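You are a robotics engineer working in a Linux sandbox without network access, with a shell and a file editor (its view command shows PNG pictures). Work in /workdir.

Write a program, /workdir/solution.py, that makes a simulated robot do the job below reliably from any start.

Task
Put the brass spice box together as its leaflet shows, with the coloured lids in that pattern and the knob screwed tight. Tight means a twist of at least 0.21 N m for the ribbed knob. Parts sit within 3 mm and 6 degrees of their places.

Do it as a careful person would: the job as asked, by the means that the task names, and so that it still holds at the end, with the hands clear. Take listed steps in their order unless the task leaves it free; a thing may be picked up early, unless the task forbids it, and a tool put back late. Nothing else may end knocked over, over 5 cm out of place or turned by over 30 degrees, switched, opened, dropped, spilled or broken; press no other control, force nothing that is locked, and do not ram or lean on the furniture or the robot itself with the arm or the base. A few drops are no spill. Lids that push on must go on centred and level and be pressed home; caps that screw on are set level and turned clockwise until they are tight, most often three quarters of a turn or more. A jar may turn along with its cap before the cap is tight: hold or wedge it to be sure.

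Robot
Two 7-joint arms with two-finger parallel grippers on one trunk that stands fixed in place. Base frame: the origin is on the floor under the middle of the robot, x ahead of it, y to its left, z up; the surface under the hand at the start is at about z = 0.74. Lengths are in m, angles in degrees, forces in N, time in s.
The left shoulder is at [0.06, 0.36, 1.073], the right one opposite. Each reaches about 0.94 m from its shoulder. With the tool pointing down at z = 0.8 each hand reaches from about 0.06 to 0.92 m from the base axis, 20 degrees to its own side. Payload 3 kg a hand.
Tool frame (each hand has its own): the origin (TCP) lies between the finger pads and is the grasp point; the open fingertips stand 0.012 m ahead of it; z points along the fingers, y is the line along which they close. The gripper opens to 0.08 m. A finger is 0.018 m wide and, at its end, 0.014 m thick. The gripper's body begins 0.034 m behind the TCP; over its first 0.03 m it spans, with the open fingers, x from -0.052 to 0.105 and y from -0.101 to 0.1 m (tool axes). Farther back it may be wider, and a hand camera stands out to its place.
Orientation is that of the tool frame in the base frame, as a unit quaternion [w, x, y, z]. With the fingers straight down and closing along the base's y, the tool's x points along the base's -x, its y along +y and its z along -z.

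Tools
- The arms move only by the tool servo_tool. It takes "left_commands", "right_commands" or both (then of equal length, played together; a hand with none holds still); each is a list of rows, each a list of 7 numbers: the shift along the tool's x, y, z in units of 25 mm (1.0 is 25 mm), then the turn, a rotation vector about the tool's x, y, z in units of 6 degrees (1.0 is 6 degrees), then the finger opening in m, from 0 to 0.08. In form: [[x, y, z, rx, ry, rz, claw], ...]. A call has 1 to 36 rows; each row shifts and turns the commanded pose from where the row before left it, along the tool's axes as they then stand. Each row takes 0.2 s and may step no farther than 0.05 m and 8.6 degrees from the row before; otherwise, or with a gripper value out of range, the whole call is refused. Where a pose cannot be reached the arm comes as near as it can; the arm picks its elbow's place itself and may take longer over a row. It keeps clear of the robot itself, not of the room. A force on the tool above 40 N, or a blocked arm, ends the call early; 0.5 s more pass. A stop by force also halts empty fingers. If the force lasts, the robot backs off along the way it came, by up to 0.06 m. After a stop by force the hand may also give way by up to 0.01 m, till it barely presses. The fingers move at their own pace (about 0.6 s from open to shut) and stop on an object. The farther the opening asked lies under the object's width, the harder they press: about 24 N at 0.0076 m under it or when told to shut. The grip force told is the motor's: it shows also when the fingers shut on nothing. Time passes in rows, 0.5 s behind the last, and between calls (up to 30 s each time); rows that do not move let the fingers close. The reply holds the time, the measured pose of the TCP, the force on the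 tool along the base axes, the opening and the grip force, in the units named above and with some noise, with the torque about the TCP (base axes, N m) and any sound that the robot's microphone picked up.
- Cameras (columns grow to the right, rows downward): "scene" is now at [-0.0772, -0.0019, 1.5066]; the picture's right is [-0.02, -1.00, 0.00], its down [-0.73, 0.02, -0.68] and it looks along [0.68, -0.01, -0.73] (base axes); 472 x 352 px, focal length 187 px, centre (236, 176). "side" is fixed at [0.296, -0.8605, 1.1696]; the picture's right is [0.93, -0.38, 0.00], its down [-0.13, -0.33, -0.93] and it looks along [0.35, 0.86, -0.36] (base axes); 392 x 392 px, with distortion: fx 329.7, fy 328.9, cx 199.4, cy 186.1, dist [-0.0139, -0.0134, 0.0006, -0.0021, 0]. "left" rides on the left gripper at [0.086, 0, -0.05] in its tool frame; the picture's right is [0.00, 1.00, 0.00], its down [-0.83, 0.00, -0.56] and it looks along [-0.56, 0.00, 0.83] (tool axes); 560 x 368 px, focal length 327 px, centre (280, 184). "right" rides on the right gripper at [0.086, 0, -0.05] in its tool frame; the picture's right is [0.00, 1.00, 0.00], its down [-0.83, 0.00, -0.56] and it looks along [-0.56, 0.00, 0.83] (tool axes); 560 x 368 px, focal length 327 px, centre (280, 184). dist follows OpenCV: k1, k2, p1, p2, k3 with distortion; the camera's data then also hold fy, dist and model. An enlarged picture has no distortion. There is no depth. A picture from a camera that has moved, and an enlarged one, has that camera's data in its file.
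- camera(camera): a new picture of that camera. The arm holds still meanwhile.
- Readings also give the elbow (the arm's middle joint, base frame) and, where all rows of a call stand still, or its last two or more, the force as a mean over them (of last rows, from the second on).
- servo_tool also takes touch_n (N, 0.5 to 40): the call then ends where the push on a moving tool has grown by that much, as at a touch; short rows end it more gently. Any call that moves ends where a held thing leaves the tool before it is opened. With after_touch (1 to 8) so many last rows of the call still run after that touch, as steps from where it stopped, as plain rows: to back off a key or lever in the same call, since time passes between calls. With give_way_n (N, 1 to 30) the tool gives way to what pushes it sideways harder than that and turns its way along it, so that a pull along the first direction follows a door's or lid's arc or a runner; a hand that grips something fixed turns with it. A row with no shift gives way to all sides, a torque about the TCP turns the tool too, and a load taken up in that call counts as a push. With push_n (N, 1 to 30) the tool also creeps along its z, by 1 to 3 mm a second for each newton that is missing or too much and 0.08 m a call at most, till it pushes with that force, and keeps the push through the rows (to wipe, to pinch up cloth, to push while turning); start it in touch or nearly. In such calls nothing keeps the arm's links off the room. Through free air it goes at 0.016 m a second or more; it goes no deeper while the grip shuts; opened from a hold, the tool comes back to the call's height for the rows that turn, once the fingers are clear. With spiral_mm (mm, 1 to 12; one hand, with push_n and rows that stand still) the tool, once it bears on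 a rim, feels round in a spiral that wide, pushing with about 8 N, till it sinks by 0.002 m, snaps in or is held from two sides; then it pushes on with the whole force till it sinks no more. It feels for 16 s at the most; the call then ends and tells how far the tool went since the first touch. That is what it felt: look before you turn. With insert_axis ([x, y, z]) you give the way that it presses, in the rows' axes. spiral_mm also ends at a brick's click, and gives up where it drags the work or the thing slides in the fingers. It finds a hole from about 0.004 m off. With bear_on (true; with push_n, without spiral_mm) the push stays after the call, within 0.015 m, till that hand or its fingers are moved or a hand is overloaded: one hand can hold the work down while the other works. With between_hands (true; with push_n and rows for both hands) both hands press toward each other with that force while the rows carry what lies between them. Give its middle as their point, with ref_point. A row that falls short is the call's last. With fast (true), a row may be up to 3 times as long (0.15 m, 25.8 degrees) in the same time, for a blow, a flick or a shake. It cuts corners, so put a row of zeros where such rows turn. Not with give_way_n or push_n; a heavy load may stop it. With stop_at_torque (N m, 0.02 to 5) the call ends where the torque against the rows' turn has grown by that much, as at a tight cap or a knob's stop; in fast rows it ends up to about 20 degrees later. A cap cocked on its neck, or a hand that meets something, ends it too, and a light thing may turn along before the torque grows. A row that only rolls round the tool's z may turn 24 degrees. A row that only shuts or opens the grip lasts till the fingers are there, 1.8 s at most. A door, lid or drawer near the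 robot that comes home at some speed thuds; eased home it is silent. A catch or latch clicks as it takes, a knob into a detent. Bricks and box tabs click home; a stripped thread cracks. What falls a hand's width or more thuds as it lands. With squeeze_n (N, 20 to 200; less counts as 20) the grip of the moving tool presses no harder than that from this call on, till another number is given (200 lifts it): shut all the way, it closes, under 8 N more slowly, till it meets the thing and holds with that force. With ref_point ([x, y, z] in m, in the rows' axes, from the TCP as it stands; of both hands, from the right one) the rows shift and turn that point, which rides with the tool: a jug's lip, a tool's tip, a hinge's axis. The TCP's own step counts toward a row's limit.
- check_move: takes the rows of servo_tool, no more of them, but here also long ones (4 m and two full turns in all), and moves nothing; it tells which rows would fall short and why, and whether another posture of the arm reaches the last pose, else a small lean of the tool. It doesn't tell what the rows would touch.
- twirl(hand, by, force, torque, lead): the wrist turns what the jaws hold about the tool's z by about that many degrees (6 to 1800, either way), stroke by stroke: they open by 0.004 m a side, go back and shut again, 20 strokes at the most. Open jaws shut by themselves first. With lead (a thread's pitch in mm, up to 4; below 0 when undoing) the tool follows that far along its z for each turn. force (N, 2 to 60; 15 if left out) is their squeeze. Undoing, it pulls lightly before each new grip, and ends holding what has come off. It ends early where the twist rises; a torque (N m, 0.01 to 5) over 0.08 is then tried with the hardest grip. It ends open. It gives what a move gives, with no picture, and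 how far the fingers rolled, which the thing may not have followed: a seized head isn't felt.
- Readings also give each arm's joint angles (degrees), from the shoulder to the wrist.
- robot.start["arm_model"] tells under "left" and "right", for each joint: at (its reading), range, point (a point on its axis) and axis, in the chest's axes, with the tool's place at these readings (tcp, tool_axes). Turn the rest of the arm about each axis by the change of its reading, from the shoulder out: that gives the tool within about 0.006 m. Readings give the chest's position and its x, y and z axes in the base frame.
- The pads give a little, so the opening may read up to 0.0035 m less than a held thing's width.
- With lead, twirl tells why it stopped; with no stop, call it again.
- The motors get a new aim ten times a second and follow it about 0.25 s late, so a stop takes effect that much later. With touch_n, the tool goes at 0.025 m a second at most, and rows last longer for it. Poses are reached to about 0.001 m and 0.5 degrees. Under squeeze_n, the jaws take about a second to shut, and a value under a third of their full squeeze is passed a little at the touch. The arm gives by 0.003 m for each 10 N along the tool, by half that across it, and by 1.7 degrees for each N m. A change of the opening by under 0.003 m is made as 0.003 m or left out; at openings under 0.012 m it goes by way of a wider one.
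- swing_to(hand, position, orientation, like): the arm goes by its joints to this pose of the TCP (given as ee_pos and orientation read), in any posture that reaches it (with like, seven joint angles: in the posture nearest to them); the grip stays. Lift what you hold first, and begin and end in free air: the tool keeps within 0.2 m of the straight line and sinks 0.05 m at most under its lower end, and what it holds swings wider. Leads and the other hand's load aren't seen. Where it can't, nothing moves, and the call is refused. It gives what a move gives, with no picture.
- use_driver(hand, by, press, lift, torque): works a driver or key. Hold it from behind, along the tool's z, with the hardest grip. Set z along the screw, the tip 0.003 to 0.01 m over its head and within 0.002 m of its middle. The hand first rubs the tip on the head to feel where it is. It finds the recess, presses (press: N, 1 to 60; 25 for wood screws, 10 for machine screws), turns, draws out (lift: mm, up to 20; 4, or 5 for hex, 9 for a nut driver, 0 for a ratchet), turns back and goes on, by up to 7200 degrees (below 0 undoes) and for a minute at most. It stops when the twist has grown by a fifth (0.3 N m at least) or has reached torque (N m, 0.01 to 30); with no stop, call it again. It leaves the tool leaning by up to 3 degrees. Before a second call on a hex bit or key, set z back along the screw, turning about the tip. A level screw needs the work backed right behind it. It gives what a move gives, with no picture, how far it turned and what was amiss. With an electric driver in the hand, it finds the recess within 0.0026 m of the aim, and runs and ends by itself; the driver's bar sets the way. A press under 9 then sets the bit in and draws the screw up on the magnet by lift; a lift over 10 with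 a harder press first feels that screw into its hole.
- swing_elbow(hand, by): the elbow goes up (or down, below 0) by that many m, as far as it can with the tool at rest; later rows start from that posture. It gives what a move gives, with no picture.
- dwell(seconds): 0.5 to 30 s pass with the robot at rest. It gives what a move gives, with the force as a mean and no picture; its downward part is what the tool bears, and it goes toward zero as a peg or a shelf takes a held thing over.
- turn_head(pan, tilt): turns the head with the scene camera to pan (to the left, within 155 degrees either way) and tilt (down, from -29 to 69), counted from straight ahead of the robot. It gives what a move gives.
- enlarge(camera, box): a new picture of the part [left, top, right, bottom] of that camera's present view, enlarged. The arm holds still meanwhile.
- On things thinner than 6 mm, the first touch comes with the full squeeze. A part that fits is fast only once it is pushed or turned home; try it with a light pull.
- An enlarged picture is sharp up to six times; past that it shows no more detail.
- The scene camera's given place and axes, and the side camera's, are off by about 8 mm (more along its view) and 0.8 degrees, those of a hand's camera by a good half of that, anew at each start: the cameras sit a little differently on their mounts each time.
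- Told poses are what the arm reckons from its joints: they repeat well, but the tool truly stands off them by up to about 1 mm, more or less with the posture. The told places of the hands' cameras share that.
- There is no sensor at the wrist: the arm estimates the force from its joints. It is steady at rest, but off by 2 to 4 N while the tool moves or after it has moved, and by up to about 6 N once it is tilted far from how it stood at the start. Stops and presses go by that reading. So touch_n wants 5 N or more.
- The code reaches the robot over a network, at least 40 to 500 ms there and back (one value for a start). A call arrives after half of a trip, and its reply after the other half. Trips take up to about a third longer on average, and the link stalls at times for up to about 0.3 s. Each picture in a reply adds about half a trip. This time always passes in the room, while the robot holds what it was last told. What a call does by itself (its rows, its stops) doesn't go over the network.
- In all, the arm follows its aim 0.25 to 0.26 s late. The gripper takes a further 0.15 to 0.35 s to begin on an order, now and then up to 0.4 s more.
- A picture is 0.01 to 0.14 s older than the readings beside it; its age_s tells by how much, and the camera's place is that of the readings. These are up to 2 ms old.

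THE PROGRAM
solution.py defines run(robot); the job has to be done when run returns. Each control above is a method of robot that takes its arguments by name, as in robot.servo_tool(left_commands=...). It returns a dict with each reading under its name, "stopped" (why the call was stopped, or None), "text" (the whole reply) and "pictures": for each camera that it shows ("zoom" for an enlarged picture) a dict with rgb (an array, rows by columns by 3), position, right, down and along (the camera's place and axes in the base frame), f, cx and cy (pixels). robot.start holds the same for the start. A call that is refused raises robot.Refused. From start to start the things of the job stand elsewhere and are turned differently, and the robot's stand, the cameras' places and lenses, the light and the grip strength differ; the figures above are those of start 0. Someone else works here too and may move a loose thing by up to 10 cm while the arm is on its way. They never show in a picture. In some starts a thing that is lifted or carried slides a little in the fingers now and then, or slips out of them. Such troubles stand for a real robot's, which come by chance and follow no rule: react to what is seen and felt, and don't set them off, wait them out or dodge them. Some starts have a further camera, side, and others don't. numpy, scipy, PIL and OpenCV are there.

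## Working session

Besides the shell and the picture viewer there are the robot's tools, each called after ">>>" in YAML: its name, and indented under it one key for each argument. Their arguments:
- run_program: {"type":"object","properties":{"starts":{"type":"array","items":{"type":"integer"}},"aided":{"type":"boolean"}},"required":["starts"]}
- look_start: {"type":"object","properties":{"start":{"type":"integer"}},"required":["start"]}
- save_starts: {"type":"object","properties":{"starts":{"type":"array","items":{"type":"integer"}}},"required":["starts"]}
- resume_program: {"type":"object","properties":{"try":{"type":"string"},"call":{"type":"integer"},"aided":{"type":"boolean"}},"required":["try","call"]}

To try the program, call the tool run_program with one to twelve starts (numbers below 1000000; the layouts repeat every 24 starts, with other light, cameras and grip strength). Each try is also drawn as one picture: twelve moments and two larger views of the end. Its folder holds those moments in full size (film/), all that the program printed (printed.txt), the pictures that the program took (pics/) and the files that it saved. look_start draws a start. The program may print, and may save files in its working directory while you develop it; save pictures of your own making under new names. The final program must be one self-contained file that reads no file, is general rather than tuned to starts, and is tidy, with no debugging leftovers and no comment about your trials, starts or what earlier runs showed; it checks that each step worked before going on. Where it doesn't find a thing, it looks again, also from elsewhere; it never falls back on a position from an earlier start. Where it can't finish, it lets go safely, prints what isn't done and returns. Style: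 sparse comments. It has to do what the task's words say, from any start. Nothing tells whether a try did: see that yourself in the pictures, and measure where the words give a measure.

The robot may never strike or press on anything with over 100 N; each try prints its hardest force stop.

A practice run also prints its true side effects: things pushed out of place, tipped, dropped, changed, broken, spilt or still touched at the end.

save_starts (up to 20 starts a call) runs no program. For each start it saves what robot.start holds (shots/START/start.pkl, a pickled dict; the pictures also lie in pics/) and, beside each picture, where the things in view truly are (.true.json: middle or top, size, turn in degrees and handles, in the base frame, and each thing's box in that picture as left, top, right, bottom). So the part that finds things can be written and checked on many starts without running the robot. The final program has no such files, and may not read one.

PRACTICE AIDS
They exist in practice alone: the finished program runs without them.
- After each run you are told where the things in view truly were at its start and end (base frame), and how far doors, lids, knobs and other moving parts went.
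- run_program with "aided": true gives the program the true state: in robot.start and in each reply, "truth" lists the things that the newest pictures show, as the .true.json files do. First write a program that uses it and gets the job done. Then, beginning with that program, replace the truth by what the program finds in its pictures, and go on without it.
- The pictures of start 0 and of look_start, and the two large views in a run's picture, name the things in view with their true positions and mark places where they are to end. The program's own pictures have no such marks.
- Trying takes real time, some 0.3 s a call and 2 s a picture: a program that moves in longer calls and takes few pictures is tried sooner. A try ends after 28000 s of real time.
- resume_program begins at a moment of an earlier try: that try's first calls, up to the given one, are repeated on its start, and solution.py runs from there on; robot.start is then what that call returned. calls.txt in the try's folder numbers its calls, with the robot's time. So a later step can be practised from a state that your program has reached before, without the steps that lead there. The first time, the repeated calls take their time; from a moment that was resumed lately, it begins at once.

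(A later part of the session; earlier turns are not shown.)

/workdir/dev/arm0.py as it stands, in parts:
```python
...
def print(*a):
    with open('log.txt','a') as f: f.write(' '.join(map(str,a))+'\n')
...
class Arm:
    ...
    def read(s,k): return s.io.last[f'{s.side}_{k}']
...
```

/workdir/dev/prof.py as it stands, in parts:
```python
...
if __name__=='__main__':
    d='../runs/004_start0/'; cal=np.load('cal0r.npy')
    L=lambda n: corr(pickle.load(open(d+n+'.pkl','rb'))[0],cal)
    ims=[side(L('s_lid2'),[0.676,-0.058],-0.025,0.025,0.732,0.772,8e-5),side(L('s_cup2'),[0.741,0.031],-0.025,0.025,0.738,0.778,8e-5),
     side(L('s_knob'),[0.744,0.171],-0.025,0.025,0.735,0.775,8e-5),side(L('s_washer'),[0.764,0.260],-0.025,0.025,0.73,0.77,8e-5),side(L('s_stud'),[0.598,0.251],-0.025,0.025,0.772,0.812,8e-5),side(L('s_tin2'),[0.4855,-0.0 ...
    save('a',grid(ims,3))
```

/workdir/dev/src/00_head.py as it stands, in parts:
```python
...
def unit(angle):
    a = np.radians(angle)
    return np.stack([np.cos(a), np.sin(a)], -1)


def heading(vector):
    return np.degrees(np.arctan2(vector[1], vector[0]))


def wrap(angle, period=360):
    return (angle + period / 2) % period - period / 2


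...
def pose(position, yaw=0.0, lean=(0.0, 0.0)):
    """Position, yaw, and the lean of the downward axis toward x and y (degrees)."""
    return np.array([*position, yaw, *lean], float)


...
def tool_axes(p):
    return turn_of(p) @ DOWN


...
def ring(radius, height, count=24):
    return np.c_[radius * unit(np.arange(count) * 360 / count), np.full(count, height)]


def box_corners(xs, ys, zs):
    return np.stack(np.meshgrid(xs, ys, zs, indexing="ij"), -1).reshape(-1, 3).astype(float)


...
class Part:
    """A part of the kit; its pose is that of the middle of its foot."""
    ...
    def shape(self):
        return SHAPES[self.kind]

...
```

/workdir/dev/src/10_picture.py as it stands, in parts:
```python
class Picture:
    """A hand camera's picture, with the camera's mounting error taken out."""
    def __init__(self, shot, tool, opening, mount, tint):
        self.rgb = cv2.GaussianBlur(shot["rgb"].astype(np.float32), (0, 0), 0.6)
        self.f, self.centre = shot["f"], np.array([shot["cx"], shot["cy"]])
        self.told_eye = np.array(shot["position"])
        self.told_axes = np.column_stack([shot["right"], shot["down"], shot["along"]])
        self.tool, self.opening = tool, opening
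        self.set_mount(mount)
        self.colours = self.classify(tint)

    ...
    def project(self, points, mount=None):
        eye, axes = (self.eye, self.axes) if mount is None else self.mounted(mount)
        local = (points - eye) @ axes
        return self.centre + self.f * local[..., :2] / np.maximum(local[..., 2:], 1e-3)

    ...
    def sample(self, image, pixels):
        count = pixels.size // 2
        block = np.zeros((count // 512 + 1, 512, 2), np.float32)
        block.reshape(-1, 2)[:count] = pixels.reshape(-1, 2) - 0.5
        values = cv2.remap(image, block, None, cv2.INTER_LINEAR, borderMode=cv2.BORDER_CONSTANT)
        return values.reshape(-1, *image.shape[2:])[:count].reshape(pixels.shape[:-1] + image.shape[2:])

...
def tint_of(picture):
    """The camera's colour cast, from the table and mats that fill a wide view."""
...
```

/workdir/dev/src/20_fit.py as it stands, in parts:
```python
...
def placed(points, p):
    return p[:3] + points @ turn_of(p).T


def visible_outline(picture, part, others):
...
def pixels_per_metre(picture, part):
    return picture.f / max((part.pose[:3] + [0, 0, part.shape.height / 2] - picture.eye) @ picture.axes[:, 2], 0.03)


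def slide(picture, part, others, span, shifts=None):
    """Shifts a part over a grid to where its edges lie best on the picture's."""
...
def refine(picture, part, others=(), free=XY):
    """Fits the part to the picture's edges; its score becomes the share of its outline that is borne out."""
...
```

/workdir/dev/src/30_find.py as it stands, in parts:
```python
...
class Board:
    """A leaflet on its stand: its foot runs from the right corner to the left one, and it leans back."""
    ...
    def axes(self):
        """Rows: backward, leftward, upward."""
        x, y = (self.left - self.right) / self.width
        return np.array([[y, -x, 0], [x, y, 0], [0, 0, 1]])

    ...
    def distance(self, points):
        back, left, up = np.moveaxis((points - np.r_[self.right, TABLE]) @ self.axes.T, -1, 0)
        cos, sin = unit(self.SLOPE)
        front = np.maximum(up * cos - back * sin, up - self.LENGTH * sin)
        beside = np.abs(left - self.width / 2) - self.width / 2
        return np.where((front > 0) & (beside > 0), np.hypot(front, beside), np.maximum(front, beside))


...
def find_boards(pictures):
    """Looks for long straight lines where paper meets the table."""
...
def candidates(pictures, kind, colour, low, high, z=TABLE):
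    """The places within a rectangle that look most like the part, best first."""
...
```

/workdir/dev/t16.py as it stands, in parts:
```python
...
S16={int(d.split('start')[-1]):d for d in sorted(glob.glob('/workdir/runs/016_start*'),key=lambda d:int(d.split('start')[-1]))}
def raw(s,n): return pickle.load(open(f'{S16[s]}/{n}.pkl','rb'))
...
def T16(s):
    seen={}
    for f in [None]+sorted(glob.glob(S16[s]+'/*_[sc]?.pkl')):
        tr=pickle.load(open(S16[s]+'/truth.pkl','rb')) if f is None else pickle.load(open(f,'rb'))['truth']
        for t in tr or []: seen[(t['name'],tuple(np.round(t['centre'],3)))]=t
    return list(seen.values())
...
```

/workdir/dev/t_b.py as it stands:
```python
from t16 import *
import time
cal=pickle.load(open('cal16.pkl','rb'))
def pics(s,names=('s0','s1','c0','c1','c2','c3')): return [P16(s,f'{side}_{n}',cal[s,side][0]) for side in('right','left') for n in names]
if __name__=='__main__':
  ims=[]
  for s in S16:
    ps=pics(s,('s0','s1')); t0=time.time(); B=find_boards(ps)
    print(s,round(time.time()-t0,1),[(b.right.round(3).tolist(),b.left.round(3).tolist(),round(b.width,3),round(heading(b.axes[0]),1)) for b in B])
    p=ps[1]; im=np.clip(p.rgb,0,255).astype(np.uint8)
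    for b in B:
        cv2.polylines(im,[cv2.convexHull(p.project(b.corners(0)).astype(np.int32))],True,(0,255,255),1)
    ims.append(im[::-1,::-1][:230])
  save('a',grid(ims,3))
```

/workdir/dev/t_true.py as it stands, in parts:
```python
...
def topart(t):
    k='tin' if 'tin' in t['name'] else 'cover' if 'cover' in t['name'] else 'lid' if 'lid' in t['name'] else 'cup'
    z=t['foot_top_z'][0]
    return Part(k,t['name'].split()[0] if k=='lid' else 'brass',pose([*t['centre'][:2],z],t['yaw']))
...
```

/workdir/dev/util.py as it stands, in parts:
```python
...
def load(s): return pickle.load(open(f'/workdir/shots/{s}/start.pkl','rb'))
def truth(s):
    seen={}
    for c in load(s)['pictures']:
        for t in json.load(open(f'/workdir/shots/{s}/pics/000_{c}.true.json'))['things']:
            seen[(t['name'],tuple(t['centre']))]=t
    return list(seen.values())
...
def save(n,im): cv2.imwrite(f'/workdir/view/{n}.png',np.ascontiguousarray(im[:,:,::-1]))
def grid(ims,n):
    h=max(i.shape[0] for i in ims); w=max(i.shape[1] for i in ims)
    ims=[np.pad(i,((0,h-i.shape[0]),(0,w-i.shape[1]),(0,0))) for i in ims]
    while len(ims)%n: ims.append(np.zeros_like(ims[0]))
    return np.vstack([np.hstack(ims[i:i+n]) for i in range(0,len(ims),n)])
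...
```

View /workdir/view/a.png

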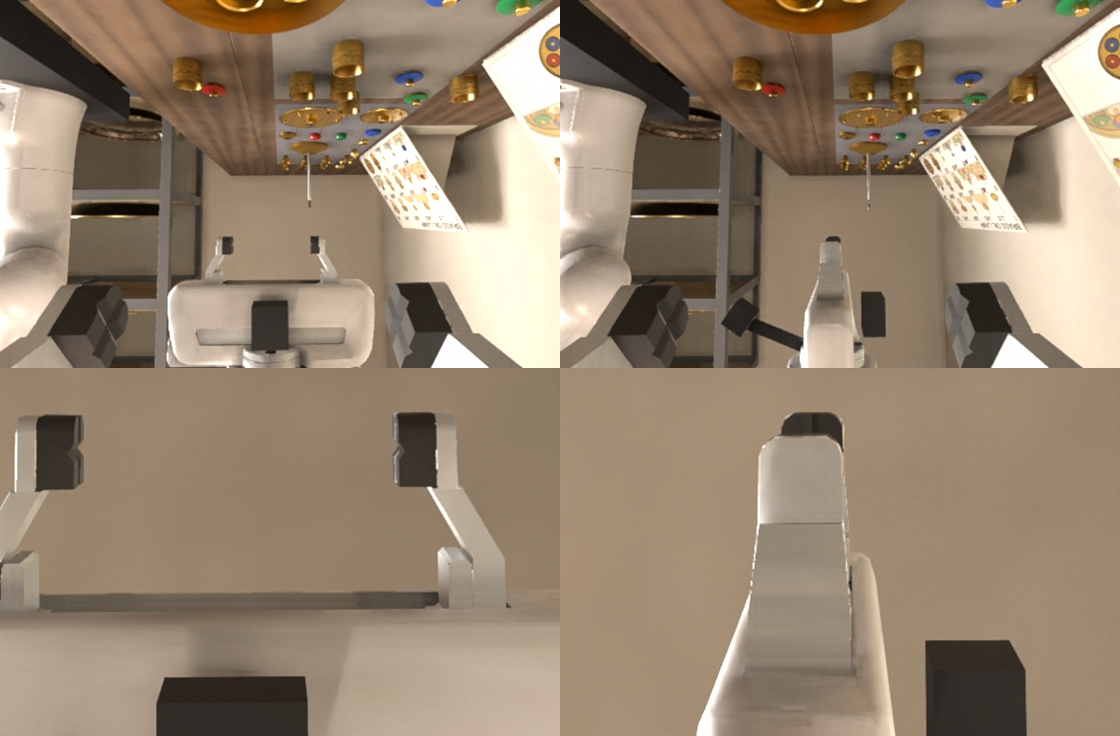

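```bash
cd /workdir/dev && cat > src/45_clear.py <<'EOF'
def shell(xs, ys, zs, spacing):
    """Points on the faces of a box."""
    points = box_corners(*(np.linspace(*span, int(abs(span[1] - span[0]) / spacing) + 2) for span in (xs, ys, zs)))
    return points[((points == points.min(0)) | (points == points.max(0))).any(1)]


def hand_points(opening):
    inner = opening / 2
    finger = np.vstack([shell((-0.009, 0.009), (inner, inner + 0.0136), (-0.007, FINGERTIP), 0.008),
                        shell((-0.0105, 0.0105), (inner + 0.01, inner + 0.026), (-0.034, -0.022), 0.015)])
    return np.vstack([finger, finger * [1, -1, 1], HAND_BODY])


HAND_BODY = np.vstack([shell((-0.022, 0.022), (-0.102, 0.102), (-0.06, -0.034), 0.02),
                       shell((-0.032, 0.032), (-0.102, 0.102), (-0.10, -0.075), 0.035),
                       shell((-0.052, -0.03), (-0.018, 0.018), (-0.088, -0.042), 0.025),
                       shell((0.068, 0.106), (-0.018, 0.018), (-0.088, -0.045), 0.025),
                       *(ring(0.055, z, 12) for z in (-0.12, -0.16, -0.2, -0.25))])


def tubes_of(part):
    """A part as upright tubes: (x, y, inner radius, outer radius, top)."""
    x, y, z = part.pose[:3]
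    tubes = {"tin": [(0.089, 0.097, 0.031), (-1, 0.097, SEAT_TOP)],
             "lid": [(-1, 0.0215, 0.010), (-1, 0.0065, 0.020)],
             "cover": [(-1, 0.0975, GLASS_TOP), (-1, 0.011, BOSS_TOP), (-1, 0.004, 0.067)]}
    return [(x, y, inner, outer, z + top) for inner, outer, top in
            tubes.get(part.kind, [(-1, part.shape.radius, part.shape.height)])]


def clearance(points, parts, boards):
    """The least distance from each cloud of points to the parts and the leaflets."""
    least = np.min([board.distance(points).min(-1) for board in boards] + [np.full(points.shape[:-2], 0.05)], 0)
    tubes = np.array([tube for part in parts for tube in tubes_of(part)]).reshape(-1, 5)
    low = points[..., (points[..., 2] < tubes[:, 4].max(initial=0) + 0.03).reshape(-1, points.shape[-2]).any(0), :]
    for x, y, inner, outer, top in tubes if low.size else ():
        radius = np.hypot(low[..., 0] - x, low[..., 1] - y)
        beside, above = np.maximum(inner - radius, radius - outer), low[..., 2] - top
        away = np.where((beside > 0) & (above > 0), np.hypot(beside, above), np.maximum(beside, above))
        least = np.minimum(least, away.min(-1))
    return least


def at_poses(points, poses):
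    return np.array([p[:3] + points @ tool_axes(p).T for p in poses])


EOF
cat > t_far.py <<'EOF'
from t_b import *
WK=pickle.load(open('wk16.pkl','rb'))
def slack(sign,p):
    z=tool_axes(p)[:,2]; v=np.array([0.06,0.36*sign,1.073])-(p[:3]-0.207*z); a=v@z
    return 0.7194-np.hypot(a,np.linalg.norm(v-a*z)-0.088)
def grasp(part,yaw,lean):
    p=pose([0,0,0],yaw,lean); R=tool_axes(p)
    drop=-min((box_corners((-0.009,0.009),[0],[0.012])@R.T)[:,2])
    c=R@np.array([0.006*np.clip(-R[2,0]*4,-1,1),0,0.007])
    p[:3]=part.pose[:3]+[-c[0],-c[1],part.shape.grip_height+drop]
    return p
for s in S16:
    ps=pics(s,('s0','s1')); B=find_boards(ps); T=[topart(t) for t in T16(s)]+[Part('washer','orange',WK[s][0]),Part('knob','brass',WK[s][1])]
    for q in T:
        if q.kind in('tin','cover'): continue
        d=[gap(q.xy,(0.06,0.36*sg)) for sg in(1,-1)]; sg=1 if d[0]<d[1] else -1
        az=heading(q.xy-(0.06,0.36*sg)); H=hand_points(q.shape.grip_width+0.014)
        O=[o for o in T if o is not q and (o.kind in('tin','cover','washer','knob') or q.kind=='cup' or (q.kind=='lid' and o.kind=='lid'))]
        C=[grasp(q,y,(0,0)) for y in az+np.arange(0,360,10)]; C=[c for c in C if slack(sg,c)>0.008]
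        if C and clearance(at_poses(H,C),O,B).max()>0.008: continue
        out=[]
        for skew in (0,10,20,40,90):
            C=[grasp(q,az+dd+fl+sk,t*unit(az+dd)) for t in (0,6,12,18,24,30,36,42) for dd in range(-60,61,10) for fl in(0,180) for sk in {-skew,skew}]
            C=[c for c in C if slack(sg,c)>0.003]
            if not C: out.append('none'); continue
            X=at_poses(H,C); cl=np.minimum(clearance(X,O,B),X[:,-len(HAND_BODY):,2].min(1)-TABLE); i=np.argmax(np.minimum(cl,0.012)-0.0001*np.array([np.hypot(*c[4:]) for c in C])); c=C[i]
            out.append(f"{cl[i]*1000:.0f}mm t{np.hypot(*c[4:]):.0f} d{wrap(heading(c[4:])-az):.0f} y{c[3]-az:.0f}")
        b=B[0]
        print(s,q,q.xy.round(2),round(min(d),3),'edge',((np.r_[q.xy-b.right,0])@b.axes.T)[:2].round(2),'|'.join(out))
EOF
python t_far.py
```

```text
0 red lid [ 0.94 -0.28] 0.886 edge [ 0.13 -0.05] -45mm t42 d10 y10|-43mm t42 d10 y0|-26mm t42 d20 y40|-6mm t42 d20 y60|-11mm t36 d0 y90
4 white lid [ 0.8  -0.05] 0.803 edge [-0.06  0.12] 15mm t6 d-60 y-60|26mm t6 d-60 y-50|29mm t6 d-60 y-40|25mm t6 d-60 y-20|20mm t6 d30 y-60
4 blue lid [0.8  0.07] 0.796 edge [-0.06  0.24] 22mm t0 d21 y-10|22mm t0 d21 y-10|22mm t0 d21 y-10|22mm t0 d21 y-10|38mm t0 d21 y30
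4 red lid [ 0.88 -0.24] 0.827 edge [ 0.03 -0.07] 21mm t12 d20 y20|20mm t12 d10 y20|19mm t12 d0 y20|16mm t12 d-20 y20|16mm t12 d-30 y60
4 knob [0.86 0.38] 0.799 edge [-0.02  0.55] 22mm t6 d-30 y-30|20mm t6 d-40 y-30|19mm t6 d-50 y-30|24mm t6 d-60 y-100|33mm t6 d-60 y30
5 white lid [ 0.91 -0.26] 0.855 edge [ 0.09 -0.04] 0mm t36 d40 y40|3mm t30 d40 y50|5mm t42 d50 y210|3mm t30 d40 y80|-8mm t30 d10 y100
6 cup [ 0.92 -0.26] 0.87 edge [ 0.1  -0.11] 14mm t30 d20 y20|13mm t30 d20 y10|14mm t30 d10 y30|18mm t30 d0 y40|11mm t30 d-20 y70
6 knob [0.78 0.01] 0.794 edge [-0.05  0.17] 15mm t0 d26 y0|15mm t0 d26 y-0|15mm t0 d26 y-0|15mm t0 d26 y-0|29mm t0 d26 y30
8 cup [ 0.87 -0.2 ] 0.828 edge [-0.01 -0.07] 24mm t12 d-10 y-10|22mm t12 d-20 y-10|20mm t12 d-30 y-10|35mm t12 d-30 y10|26mm t12 d-40 y50
8 blue lid [0.8  0.05] 0.805 edge [-0.07  0.19] 14mm t6 d-20 y-20|12mm t6 d-30 y-20|21mm t6 d-30 y-10|18mm t6 d-50 y-10|36mm t6 d-60 y30
8 orange washer [0.89 0.35] 0.826 edge [0.02 0.48] 12mm t18 d-30 y-30|13mm t18 d-50 y-40|12mm t18 d-40 y-20|12mm t24 d-50 y-10|1mm t12 d10 y-80
9 cup [ 0.84 -0.08] 0.828 edge [ 0.05 -0.06] 13mm t12 d20 y20|13mm t12 d20 y10|14mm t12 d30 y10|13mm t18 d10 y50|11mm t24 d-10 y260
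10 green lid [ 0.93 -0.25] 0.876 edge [ 0.09 -0.09] 17mm t42 d30 y210|19mm t42 d30 y220|14mm t36 d20 y220|5mm t36 d10 y50|0mm t30 d-10 y80
10 blue lid [ 0.84 -0.25] 0.792 edge [ 0.   -0.09] 16mm t0 d-8 y0|15mm t0 d-8 y-70|30mm t0 d-8 y-80|36mm t0 d-8 y80|38mm t0 d-8 y30
15 blue lid [0.81 0.02] 0.827 edge [-0.06  0.28] 17mm t12 d-20 y-20|13mm t12 d-30 y-20|20mm t12 d-20 y0|17mm t12 d-30 y10|17mm t12 d-20 y70
15 blue lid [ 0.8  -0.08] 0.793 edge [-0.07  0.18] 21mm t0 d-21 y-60|19mm t0 d-21 y-50|18mm t0 d-21 y-40|20mm t0 d-21 y-20|12mm t0 d-21 y110
16 green lid [ 0.9  -0.17] 0.859 edge [ 0.07 -0.04] 6mm t30 d30 y30|10mm t42 d30 y200|11mm t42 d40 y200|9mm t30 d40 y80|-4mm t30 d0 y-90
16 orange washer [0.88 0.35] 0.817 edge [0.05 0.48] 11mm t24 d-50 y-50|13mm t24 d-60 y-50|12mm t24 d-60 y-80|10mm t24 d-60 y-100|-1mm t24 d-10 y80
17 cup [0.82 0.05] 0.818 edge [-0.07  0.25] 17mm t12 d-30 y-30|14mm t12 d-40 y-30|20mm t12 d-40 y-20|15mm t12 d-60 y-100|15mm t6 d-10 y80
17 blue lid [ 0.82 -0.06] 0.821 edge [-0.05  0.15] 26mm t12 d-40 y-40|25mm t12 d-40 y-30|19mm t12 d-40 y-60|37mm t12 d-40 y0|15mm t12 d20 y110
17 green lid [ 0.9  -0.27] 0.847 edge [ 0.03 -0.06] 14mm t24 d10 y10|14mm t24 d10 y20|16mm t18 d0 y20|14mm t18 d10 y50|12mm t18 d-20 y70
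22 red lid [ 0.85 -0.25] 0.802 edge [ 0.01 -0.08] 21mm t6 d10 y10|20mm t6 d0 y10|13mm t6 d-60 y-80|26mm t6 d-60 y80|29mm t6 d-60 y30
22 orange washer [0.87 0.33] 0.808 edge [0.05 0.5 ] 17mm t6 d-40 y-40|23mm t6 d-40 y-50|21mm t6 d-40 y-60|23mm t6 d-50 y-90|20mm t6 d-10 y-100
```

```bash
cd /workdir/dev && cat > t_far2.py <<'EOF'
exec(open('t_far.py').read().split('for s in S16:')[0])
def thin(self,points):
    back, left, up = np.moveaxis((points - np.r_[self.right, TABLE]) @ self.axes.T, -1, 0)
    cos, sin = unit(self.SLOPE)
    front=np.abs(up*cos-back*sin+0.002)-0.003
    front=np.minimum(front,np.where(back>0,up-0.004,1))
    beside = np.abs(left - self.width / 2) - self.width / 2
    return np.where((front > 0) & (beside > 0), np.hypot(front, beside), np.maximum(front, beside))
solid=Board.distance
def grasp(part,yaw,lean,lead):
    p=pose([0,0,0],yaw,lean); R=tool_axes(p); o=0.011
    drop=-min((box_corners((-0.009,0.009),[-0.006,0.006],[0.012])@R.T)[:,2])
    c=R@np.array([0.006*np.clip(-R[2,0]*4,-1,1),0,0.007])
    p[:3]=part.pose[:3]+[-c[0],-c[1],part.shape.grip_height+drop]
    return p
for s,col in((0,'red'),(5,'white'),(16,'green')):
    ps=pics(s,('s0','s1')); B=find_boards(ps); T=[topart(t) for t in T16(s)]
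    q=max([q for q in T if q.colour==col],key=lambda q:q.xy[0]); sg=-1; az=heading(q.xy-(0.06,-0.36)); H=hand_points(0.022)
    C=[grasp(q,y,t*unit(az+dd),0) for t in range(18,70,4) for dd in range(-60,81,5) for y in range(0,360,5)]
    C=np.array([c for c in C if slack(sg,c)>0.001]); al=np.array([abs(np.degrees(np.arcsin(tool_axes(c)[2,1]))) for c in C])
    print(s,q.xy,len(C),B[0])
    for name,f in(('solid',solid),('thin',thin)):
        Board.distance=f
        cl=np.concatenate([np.minimum(clearance(X,[],B),X[:,-len(HAND_BODY):,2].min(1)-TABLE) for X in (at_poses(H,C[i:i+2000]) for i in range(0,len(C),2000))])
        for a in (3,8,13,18,25,35):
            i=np.argmax(np.where(al<a,cl,-1)); c=C[i]
            print('  ',name,a,f"{cl[i]*1000:.0f}mm t{np.hypot(*c[4:]):.0f} d{wrap(heading(c[4:])-az):.0f} y{c[3]-az:.0f} al{al[i]:.0f} slack{slack(sg,c)*1000:.0f}")
EOF
python t_far2.py; python - <<'EOF'
from util import *
for s in range(24):
    o=[]
    for t in truth(s):
        c=np.array(t['centre'][:2]); d=min(np.hypot(*(c-(0.06,0.36*g))) for g in(1,-1))
        if d>0.835: o.append(f"{t['name'][:9]} {c} {d:.3f}")
    if o: print(s,o)
EOF
```

```text
0 [ 0.942 -0.275] 7444 Board(right=array([ 0.81 , -0.218]), left=array([0.834, 0.214]))
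   solid 3 -6mm t66 d35 y214 al0 slack5
   solid 8 -6mm t66 d35 y219 al4 slack5
   solid 13 -2mm t62 d35 y229 al13 slack6
   solid 18 -1mm t54 d35 y234 al16 slack3
   solid 25 -1mm t54 d35 y234 al16 slack3
   solid 35 0mm t38 d20 y64 al26 slack1
   thin 3 4mm t58 d0 y179 al0 slack5
   thin 8 4mm t58 d0 y179 al0 slack5
   thin 13 5mm t54 d0 y194 al12 slack7
   thin 18 5mm t50 d35 y234 al15 slack1
   thin 25 6mm t38 d-5 y139 al21 slack3
   thin 35 6mm t38 d-5 y139 al21 slack3
5 [ 0.909 -0.257] 17410 Board(right=array([ 0.822, -0.214]), left=array([0.844, 0.222]))
   solid 3 9mm t54 d40 y218 al2 slack26
   solid 8 9mm t50 d45 y218 al5 slack18
   solid 13 13mm t50 d50 y218 al9 slack10
   solid 18 13mm t50 d50 y218 al9 slack10
   solid 25 13mm t50 d50 y218 al9 slack10
   solid 35 13mm t50 d50 y218 al9 slack10
   thin 3 10mm t50 d45 y223 al1 slack18
   thin 8 13mm t46 d50 y223 al5 slack9
   thin 13 13mm t46 d50 y223 al5 slack9
   thin 18 13mm t46 d50 y223 al5 slack9
   thin 25 13mm t46 d50 y223 al5 slack9
   thin 35 13mm t46 d50 y223 al5 slack9
16 [ 0.898 -0.172] 16342 Board(right=array([ 0.828, -0.13 ]), left=array([0.824, 0.302]))
   solid 3 13mm t50 d25 y202 al2 slack32
   solid 8 13mm t50 d30 y202 al6 slack29
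   solid 13 15mm t46 d35 y202 al9 slack23
   solid 18 15mm t46 d35 y202 al9 slack23
   solid 25 15mm t46 d35 y202 al9 slack23
   solid 35 15mm t46 d35 y202 al9 slack23
   thin 3 13mm t50 d25 y202 al2 slack32
   thin 8 14mm t46 d35 y207 al5 slack23
   thin 13 18mm t42 d50 y212 al12 slack2
   thin 18 18mm t42 d50 y212 al12 slack2
   thin 25 18mm t42 d50 y212 al12 slack2
   thin 35 18mm t42 d50 y212 al12 slack2
0 ['red cup l [ 0.942 -0.275] 0.886']
5 ['white cup [ 0.909 -0.257] 0.855']
6 ['spice cup [ 0.924 -0.261] 0.870']
7 ['spice cup [ 0.912 -0.291] 0.855']
10 ['green cup [ 0.929 -0.253] 0.876']
14 ['red cup l [ 0.907 -0.234] 0.856']
16 ['green cup [ 0.898 -0.172] 0.859']
17 ['green cup [ 0.903 -0.274] 0.847']
19 ['spice cup [ 0.935 -0.271] 0.880']
20 ['spice cup [ 0.927 -0.226] 0.877']
21 ['green cup [ 0.9   -0.399] 0.841']
```

```bash
cd /workdir/dev && cat > t_far3.py <<'EOF'
exec(open('t_far2.py').read().split('def grasp(part,yaw,lean,lead)')[0])
def grasp(part,yaw,lean,off):
    p=pose([0,0,0],yaw,lean); R=tool_axes(p)
    drop=-min((box_corners((-0.009,0.009),[0],[0.012])@R.T)[:,2])
    c=R@np.array([0.006*np.clip(-R[2,0]*4,-1,1),off,0.012])
    p[:3]=part.pose[:3]+[-c[0],-c[1],part.shape.grip_height+drop]
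    return p
s=0
ps=pics(s,('s0','s1')); B=find_boards(ps); T=[topart(t) for t in T16(s)]
q=max([q for q in T if q.colour=='red'],key=lambda q:q.xy[0]); sg=-1; az=heading(q.xy-(0.06,-0.36))
O=[o for o in T if o.kind=='lid' and o is not q]
for off in (0,0.015,0.028):
  H=hand_points(0.022+2*off)
  for sl in (0.003,0.006,0.009):
    C=np.array([grasp(q,az+dd+180,t*unit(az+dd),off*k) for t in range(30,76,3) for dd in range(-20,61,3) for k in(-1,1)])
    C=np.array([c for c in C if slack(sg,c)>sl]); o=[]
    for name,f in(('solid',solid),('thin',thin)):
        Board.distance=f; X=at_poses(H,C)
        cl=np.minimum(clearance(X,O,B),X[:,-len(HAND_BODY):,2].min(1)-TABLE); i=cl.argmax(); c=C[i]
        o.append(f"{name} {cl[i]*1000:.0f}mm t{np.hypot(*c[4:]):.0f} d{wrap(heading(c[4:])-az):.0f} slack{slack(sg,c)*1000:.0f}")
    print(off,sl,o)
EOF
python t_far3.py
```

```text
0 0.003 ['solid -2mm t63 d37 slack6', 'thin 5mm t57 d-2 slack9']
0 0.006 ['solid -5mm t66 d34 slack9', 'thin 5mm t57 d-2 slack9']
0 0.009 ['solid -5mm t66 d34 slack9', 'thin 5mm t57 d-2 slack9']
0.015 0.003 ['solid 5mm t57 d46 slack4', 'thin 5mm t57 d-2 slack10']
0.015 0.006 ['solid 5mm t57 d43 slack8', 'thin 5mm t57 d-2 slack10']
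0.015 0.009 ['solid 2mm t57 d40 slack11', 'thin 5mm t57 d-2 slack10']
0.028 0.003 ['solid 3mm t57 d52 slack5', 'thin 13mm t51 d52 slack4']
0.028 0.006 ['solid 0mm t60 d49 slack10', 'thin 9mm t54 d49 slack9']
0.028 0.009 ['solid 0mm t60 d49 slack10', 'thin 6mm t54 d1 slack10']
```

```bash
cd /workdir/dev && cat t_dims.py | head -40; ls ../runs/009_start0/*.pkl ../runs/01[1-5]_start0/*.pkl | sed 's/..\/runs\///' | tr '\n' ' '; cat > t_v.py <<'EOF'
from t16 import *
cal=pickle.load(open('cal16.pkl','rb'))
ims=[]
for f in [f'008_start0/cover_{k}' for k in 'abcd']+[f'009_start0/{n}_{k}' for n in('washer','knob') for k in 'abcd']:
    try: p=pickle.load(open(f'../runs/{f}.pkl','rb'))
    except Exception as e: print(e); continue
    ims.append(p['rgb'][::-1,::-1])
save('a',grid(ims,4)[::1,::1])
im=cv2.imread('../view/a.png'); cv2.imwrite('../view/a.png',cv2.resize(im,None,fx=0.8,fy=0.8,interpolation=cv2.INTER_AREA))
EOF
python t_v.py
```

```text
from t_prof import *
def fitedge(items,kind,r,z,arc,fixz=False,own=None):
    base=SHAPES[kind]; k2='probe'
    for w in (2.0,1.5,1.2):
        SHAPES[k2]=replace(base,edges=((r,z,arc),),walls=()); M=[]
        for p,q,o in items:
            qq=replace(q,kind=k2)
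            oo=list(o)
            m=match_edges(p,qq,oo,w)
            if m is None: continue
            if kind=='seat':
                pass
            if own:
                keep=np.ones(len(m.points),bool)
                for c in own_cylinders(q): keep&=~hidden_by(placed(m.points,q.pose),p.eye,*c)
                m.weights=m.weights*keep
            M.append((m,q,m.points[:,:2]/r))
        def res(x):
            out=[]
            for m,q,d in M:
                m.points=np.c_[d*x[0]/1000,np.full(len(d),(z*1000 if fixz else x[1])/1000)]; out.append(m.weights*m.misses(q.pose))
            return np.concatenate(out)
        x=least_squares(res,[r*1000,z*1000],loss='cauchy',f_scale=0.5).x; r,z=x[0]/1000,(z if fixz else x[1]/1000)
    e=res(x); W=np.concatenate([m.weights for m,_,_ in M])
    print(kind,arc,'r %.2f z %.2f'%(r*1000,z*1000),'n',len(e),'w %.2f'%W.mean(),'inl %.2f'%(np.sum(W*(np.abs(e)<0.6*W))/W.sum()))
if __name__=='__main__':
    sets=(0,21,10,11,19,20,14,4,7,6)
    tins=gather('tin',0.30,sets); tins=[t for t in tins if not any(gap(o.xy,t[1].xy)<0.09 for o in t[2])]
    print(len(tins))
    for e in ((0.089,0.031,'all'),(0.0905,0.031,'all'),(0.0925,0.0285,'all'),(0.0925,0.0285,'far'),(0.0965,0.0235,'far'),(0.0965,0.0235,'near'),(0.096,0.0,'near'),(0.0885,0.004,'far')): fitedge(tins,'tin',*e)
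    seats=[(p,q.moved(pose([*c,TABLE])),o) for p,q,o in tins for c in seats_of(q) if np.linalg.norm(sight_at(np.array([[*c,0.75]]),p.eye,0.771)-q.xy)<0.063]
    for e in ((0.0228,0.0105,'all'),(0.0244,0.0105,'all'),(0.0244,0.0105,'far'),(0.0228,0.0105,'near'),(0.0214,0.009,'far'),(0.0214,0.004,'far'),(0.0244,0.004,'near')): fitedge(seats,'seat',*e)
    cups=gather('cup',0.25,sets)
    for e in ((0.0187,0.034,'all'),(0.021,0.034,'all'),(0.021,0.0,'near'),(0.0178,0.032,'far')): fitedge(cups,'cup',*e)
    lids=gather('lid',0.25,sets)
    for e in ((0.021,0.009,'far'),(0.021,0.009,'near'),(0.021,0.0065,'near'),(0.006,0.02,'all'),(0.006,0.02,'far'),(0.0062,0.0115,'near')): fitedge(lids,'lid',*e,own=e[0]>0.01)
009_start0/knob_a.pkl 009_start0/knob_a2.pkl 009_start0/knob_b.pkl 009_start0/knob_c.pkl 009_start0/knob_d.pkl 009_start0/knob_e.pkl 009_start0/knob_t0.pkl 009_start0/knob_t1.pkl 009_start0/knob_t2.pkl 009_start0/washer_a.pkl 009_start0/washer_a2.pkl 009_start0/washer_b.pkl 009_start0/washer_c.pkl 009_start0/washer_d.pkl 009_start0/washer_e.pkl 009_start0/washer_f.pkl 011_start0/k0.pkl 011_start0/k1.pkl 011_start0/k10.pkl 011_start0/k11.pkl 011_start0/k12.pkl 011_start0/k13.pkl 011_start0/k2.pkl 011_start0/k3.pkl 011_start0/k4.pkl 011_start0/k5.pkl 011_start0/k6.pkl 011_start0/k7.pkl 011_start0/k8.pkl 011_start0/k9.pkl 011_start0/knob_a.pkl 011_start0/knob_a2.pkl 011_start0/knob_b.pkl 011_start0/knob_c.pkl 011_start0/knob_d.pkl 011_start0/knob_e.pkl 011_start0/knob_t1080.pkl 011_start0/knob_t900.pkl 011_start0/washer_a.pkl 011_start0/washer_a2.pkl 011_start0/washer_b.pkl 011_start0/washer_c.pkl 011_start0/washer_d.pkl 011_start0/washer_e.pkl 011_start0/washer_f.pkl 012_start0/k0.pkl 012_start0/k1.pkl 012_start0/k10.pkl 012_start0/k11.pkl 012_start0/k12.pkl 012_start0/k13.pkl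 012_start0/k2.pkl 012_start0/k3.pkl 012_start0/k4.pkl 012_start0/k5.pkl 012_start0/k6.pkl 012_start0/k7.pkl 012_start0/k8.pkl 012_start0/k9.pkl 012_start0/knob_a.pkl 012_start0/knob_a2.pkl 012_start0/knob_b.pkl 012_start0/knob_c.pkl 012_start0/knob_d.pkl 012_start0/knob_e.pkl 012_start0/knob_t1080.pkl 012_start0/knob_t900.pkl 012_start0/washer_a.pkl 012_start0/washer_a2.pkl 012_start0/washer_b.pkl 012_start0/washer_c.pkl 012_start0/washer_d.pkl 012_start0/washer_e.pkl 012_start0/washer_f.pkl 013_start0/knob_a.pkl 013_start0/knob_a2.pkl 013_start0/knob_b.pkl 013_start0/knob_c.pkl 013_start0/knob_d.pkl 013_start0/knob_e.pkl 013_start0/knob_t0.pkl 013_start0/knob_t1.pkl 013_start0/knob_t2.pkl 013_start0/knob_t3.pkl 013_start0/r0.pkl 013_start0/r1.pkl 013_start0/r2.pkl 013_start0/r3.pkl 013_start0/r4.pkl 013_start0/r5.pkl 013_start0/scene.pkl 013_start0/washer_a.pkl 013_start0/washer_a2.pkl 013_start0/washer_b.pkl 013_start0/washer_c.pkl 013_start0/washer_d.pkl 013_start0/washer_e.pkl 013_start0/washer_f.pkl 014_start0/knob_a.pkl 014_start0/knob_a2.pkl 014_start0/knob_b.pkl 014_start0/knob_c.pkl 014_start0/knob_d.pkl 014_start0/knob_e.pkl 014_start0/r0.pkl 014_start0/r1.pkl 014_start0/scene.pkl 014_start0/washer_a.pkl 014_start0/washer_a2.pkl 014_start0/washer_b.pkl 014_start0/washer_c.pkl 014_start0/washer_d.pkl 014_start0/washer_e.pkl 014_start0/washer_f.pkl 015_start0/knob_a.pkl 015_start0/knob_a2.pkl 015_start0/knob_b.pkl 015_start0/knob_c.pkl 015_start0/knob_d.pkl 015_start0/knob_e.pkl 015_start0/r0.pkl 015_start0/r1.pkl 015_start0/s0.pkl 015_start0/s1.pkl 015_start0/s10.pkl 015_start0/s2.pkl 015_start0/s3.pkl 015_start0/s4.pkl 015_start0/s5.pkl 015_start0/s6.pkl 015_start0/s7.pkl 015_start0/s8.pkl 015_start0/s9.pkl 015_start0/scene.pkl 015_start0/tmp.pkl 015_start0/washer_a.pkl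 015_start0/washer_a2.pkl 015_start0/washer_b.pkl 015_start0/washer_c.pkl 015_start0/washer_d.pkl 015_start0/washer_e.pkl 015_start0/washer_f.pkl 015_start0/z0_0.pkl 015_start0/z0_1.pkl 015_start0/z0_2.pkl 015_start0/z0_3.pkl 015_start0/z0_4.pkl 015_start0/z0_5.pkl 015_start0/z0_6.pkl 015_start0/z0_7.pkl 015_start0/z0_8.pkl 015_start0/z0_9.pkl 015_start0/z1_0.pkl 015_start0/z1_1.pkl 015_start0/z1_2.pkl 015_start0/z1_3.pkl 015_start0/z1_4.pkl 015_start0/z1_5.pkl 015_start0/z1_6.pkl 015_start0/z1_7.pkl 015_start0/z1_8.pkl 015_start0/z1_9.pkl 015_start0/z2_0.pkl 015_start0/z2_1.pkl 015_start0/z2_2.pkl 015_start0/z2_3.pkl 015_start0/z2_4.pkl 015_start0/z2_5.pkl 015_start0/z2_6.pkl 015_start0/z2_7.pkl 015_start0/z2_8.pkl 015_start0/z2_9.pkl 
```

View /workdir/view/a.png

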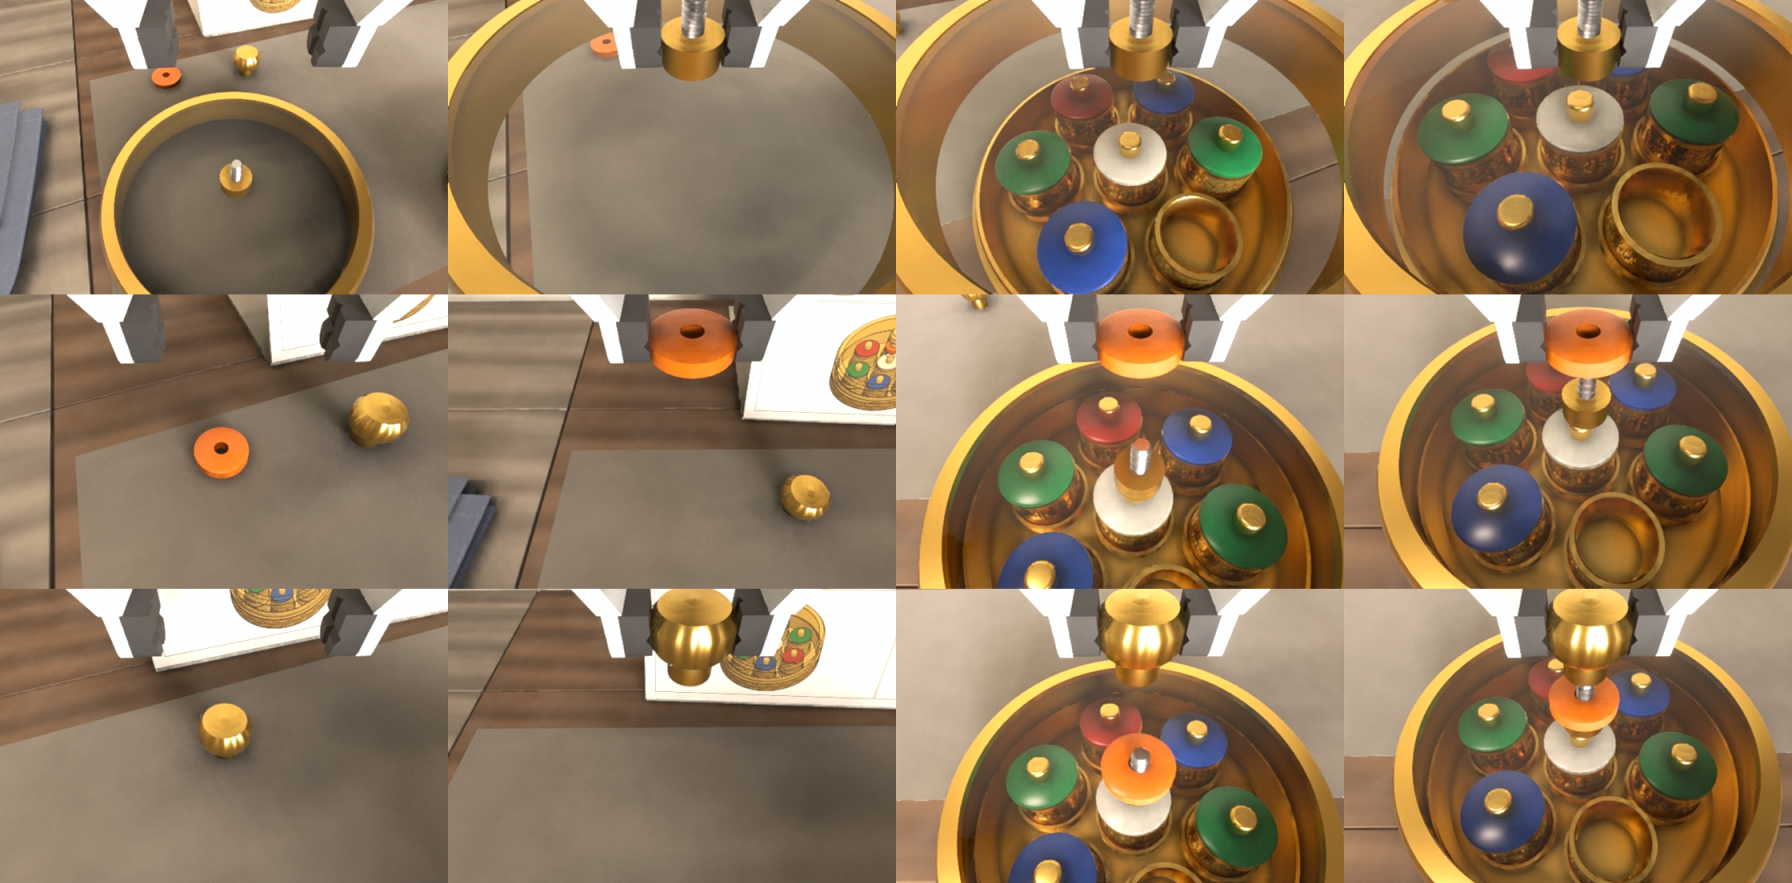

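```bash
cd /workdir/dev && cat > t_wk.py <<'EOF'
from t16 import *
cal=pickle.load(open('cal16.pkl','rb'))
def L(f,s=0):
    p=pickle.load(open(f'../runs/{f}.pkl','rb')); q=raw(s,p['side']+'_s1'); t=tint_of(Picture(q,q['tool'],q['opening'],np.zeros(6),(0,0)))
    P_=Picture(p,p['tool'],p['opening'],cal[s,p['side']][0],t); P_.truth=p.get('truth'); return P_
def crop(p,parts,c,half,k=400):
    u=p.project(np.array(c)); sc=k/(2*half); M=np.array([[sc,0,k/2-sc*(u[0]-.5)],[0,sc,k/2-sc*(u[1]-.5)]])
    im=cv2.warpAffine(np.clip(p.rgb,0,255).astype(np.uint8),M,(k,k),flags=cv2.INTER_CUBIC)
    for q in parts:
        pts,_=visible_outline(p,q,())
        for a in (p.project(placed(pts,q.pose))-u)*sc+k/2: cv2.circle(im,(int(round(a[0])),int(round(a[1]))),2,(0,255,255),-1)
    return im[::-1,::-1]
if __name__=='__main__':
  ims=[]
  for n,col,dz in(('washer','orange',0.0145),('knob','brass',0.023)):
    for k in('a','a2','b'):
        p=L(f'009_start0/{n}_{k}')
        if k=='b': q=Part(n,col,pose(p.tool[:3]-[0,0,dz])); q=refine(p,slide(p,q,(),0.004),(),XYZ)
        else:
            q=candidates([p],n,col,(0.7,0.1),(0.8,0.3))[0]; q=refine(p,slide(p,q,(),0.005))
        print(n,k,q.pose[:3].round(4),round(q.score,2),(q.pose[:3]-p.tool[:3]).round(4)); ims.append(crop(p,[q],q.pose[:3]+[0,0,q.shape.height/2],0.024*pixels_per_metre(p,q)))
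  p=L('008_start0/cover_a'); q=[topart(t) for t in p.truth if 'cover' in t['name']][0]; q=refine(p,slide(p,q,(),0.005)); print(q.pose.round(4),q.score)
  ims.append(crop(p,[q],q.pose[:3]+[0,0,.05],40)); ims.append(crop(p,[q],q.pose[:3]+[0,0,.03],190))
  save('a',grid(ims,4))
EOF
python t_wk.py
```

```text
washer a [0.7701 0.268  0.74  ] 0.54 [ 0.0059  0.0081 -0.09  ]
washer a2 [0.7685 0.2684 0.74  ] 0.33 [ 0.0047  0.0085 -0.0802]
washer b [0.7638 0.2604 0.8685] 0.52 [ 0.0005  0.     -0.0117]
knob a [0.7493 0.177  0.74  ] 0.48 [ 0.0058  0.0059 -0.0904]
knob a2 [0.7489 0.1769 0.74  ] 0.52 [ 0.0052  0.0056 -0.0801]
knob b [0.7409 0.1716 0.8594] 0.92 [-0.0031  0.0003 -0.0218]
[  0.598    0.2509   0.74   -89.       0.       0.    ] 0.6814338564872742
```

View /workdir/view/a.png

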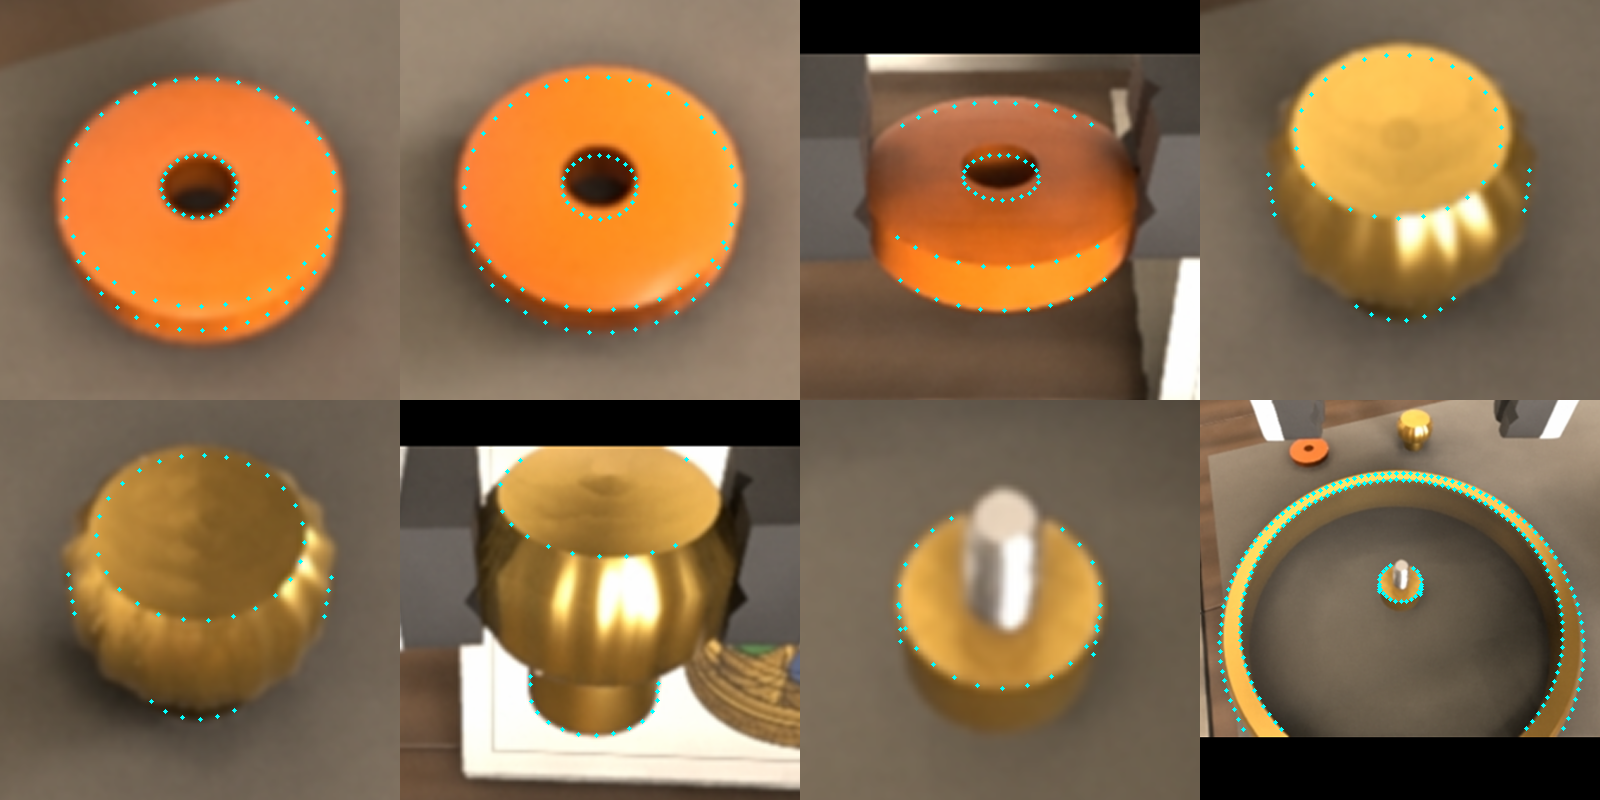

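```bash
cd /workdir/dev && cat > t_v.py <<'EOF'
from t_wk import *
def S(n):
    P_=pickle.load(open(f'../runs/004_start0/{n}.pkl','rb')); p=[q for q in P_ if isinstance(q,dict) and 'rgb' in q][0]
    return p
if __name__=='__main__':
  ims=[]
  for n,c,side in(('s_washer',(0.7693,0.2682),'left'),('s_knob',(0.7491,0.177),'left'),('s_stud',(0.598,0.251),'left'),('s_cover',(0.598,0.251),'left')):
    p=S(n); print(n,p['position'].round(3),p['along'].round(2),p['f'])
    P_=Picture(p,pose([0,0,2]),0,cal[0,side][0],(0,0))
    # rectify onto the upright plane through the part's axis, facing the camera
    d=np.r_[np.array(c)-P_.eye[:2],0]; d/=np.linalg.norm(d); r=np.cross(d,[0,0,1])
    half,z0=(0.025,0.73) if n in('s_washer','s_knob') else (0.025,0.765) if n=='s_stud' else (0.11,0.67)
    g=np.linspace(-half,half,700); X=np.r_[c,z0+half]+g[None,:,None]*r-g[:,None,None]*np.array([0,0,1])
    im=P_.sample(np.ascontiguousarray(p['rgb']).astype(np.float32),P_.project(X)).astype(np.uint8)
    st=0.005 if half<0.05 else 0.02
    for v in np.arange(-half,half,st):
        k=int((v+half)/(2*half)*699); im[:,k]=im[:,k]//2+60; im[k]=im[k]//2+60
        cv2.putText(im,f'{v*1000:.0f}',(k,12),0,0.4,(255,255,255)); cv2.putText(im,f'{(z0+half-v-0.74)*1000:.0f}',(0,k),0,0.4,(255,255,255))
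    ims.append(im)
  save('a',grid(ims,2))
EOF
python t_v.py
```

```text
s_washer [ 0.558 -0.024  0.835] [ 0.63  0.75 -0.18] 1940.5
s_knob [ 0.558 -0.024  0.836] [ 0.63  0.75 -0.18] 1947.7
s_stud [ 0.518 -0.042  0.844] [ 0.34  0.92 -0.18] 1940.5
s_cover [ 0.517 -0.041  0.844] [ 0.33  0.92 -0.18] 691.4
```

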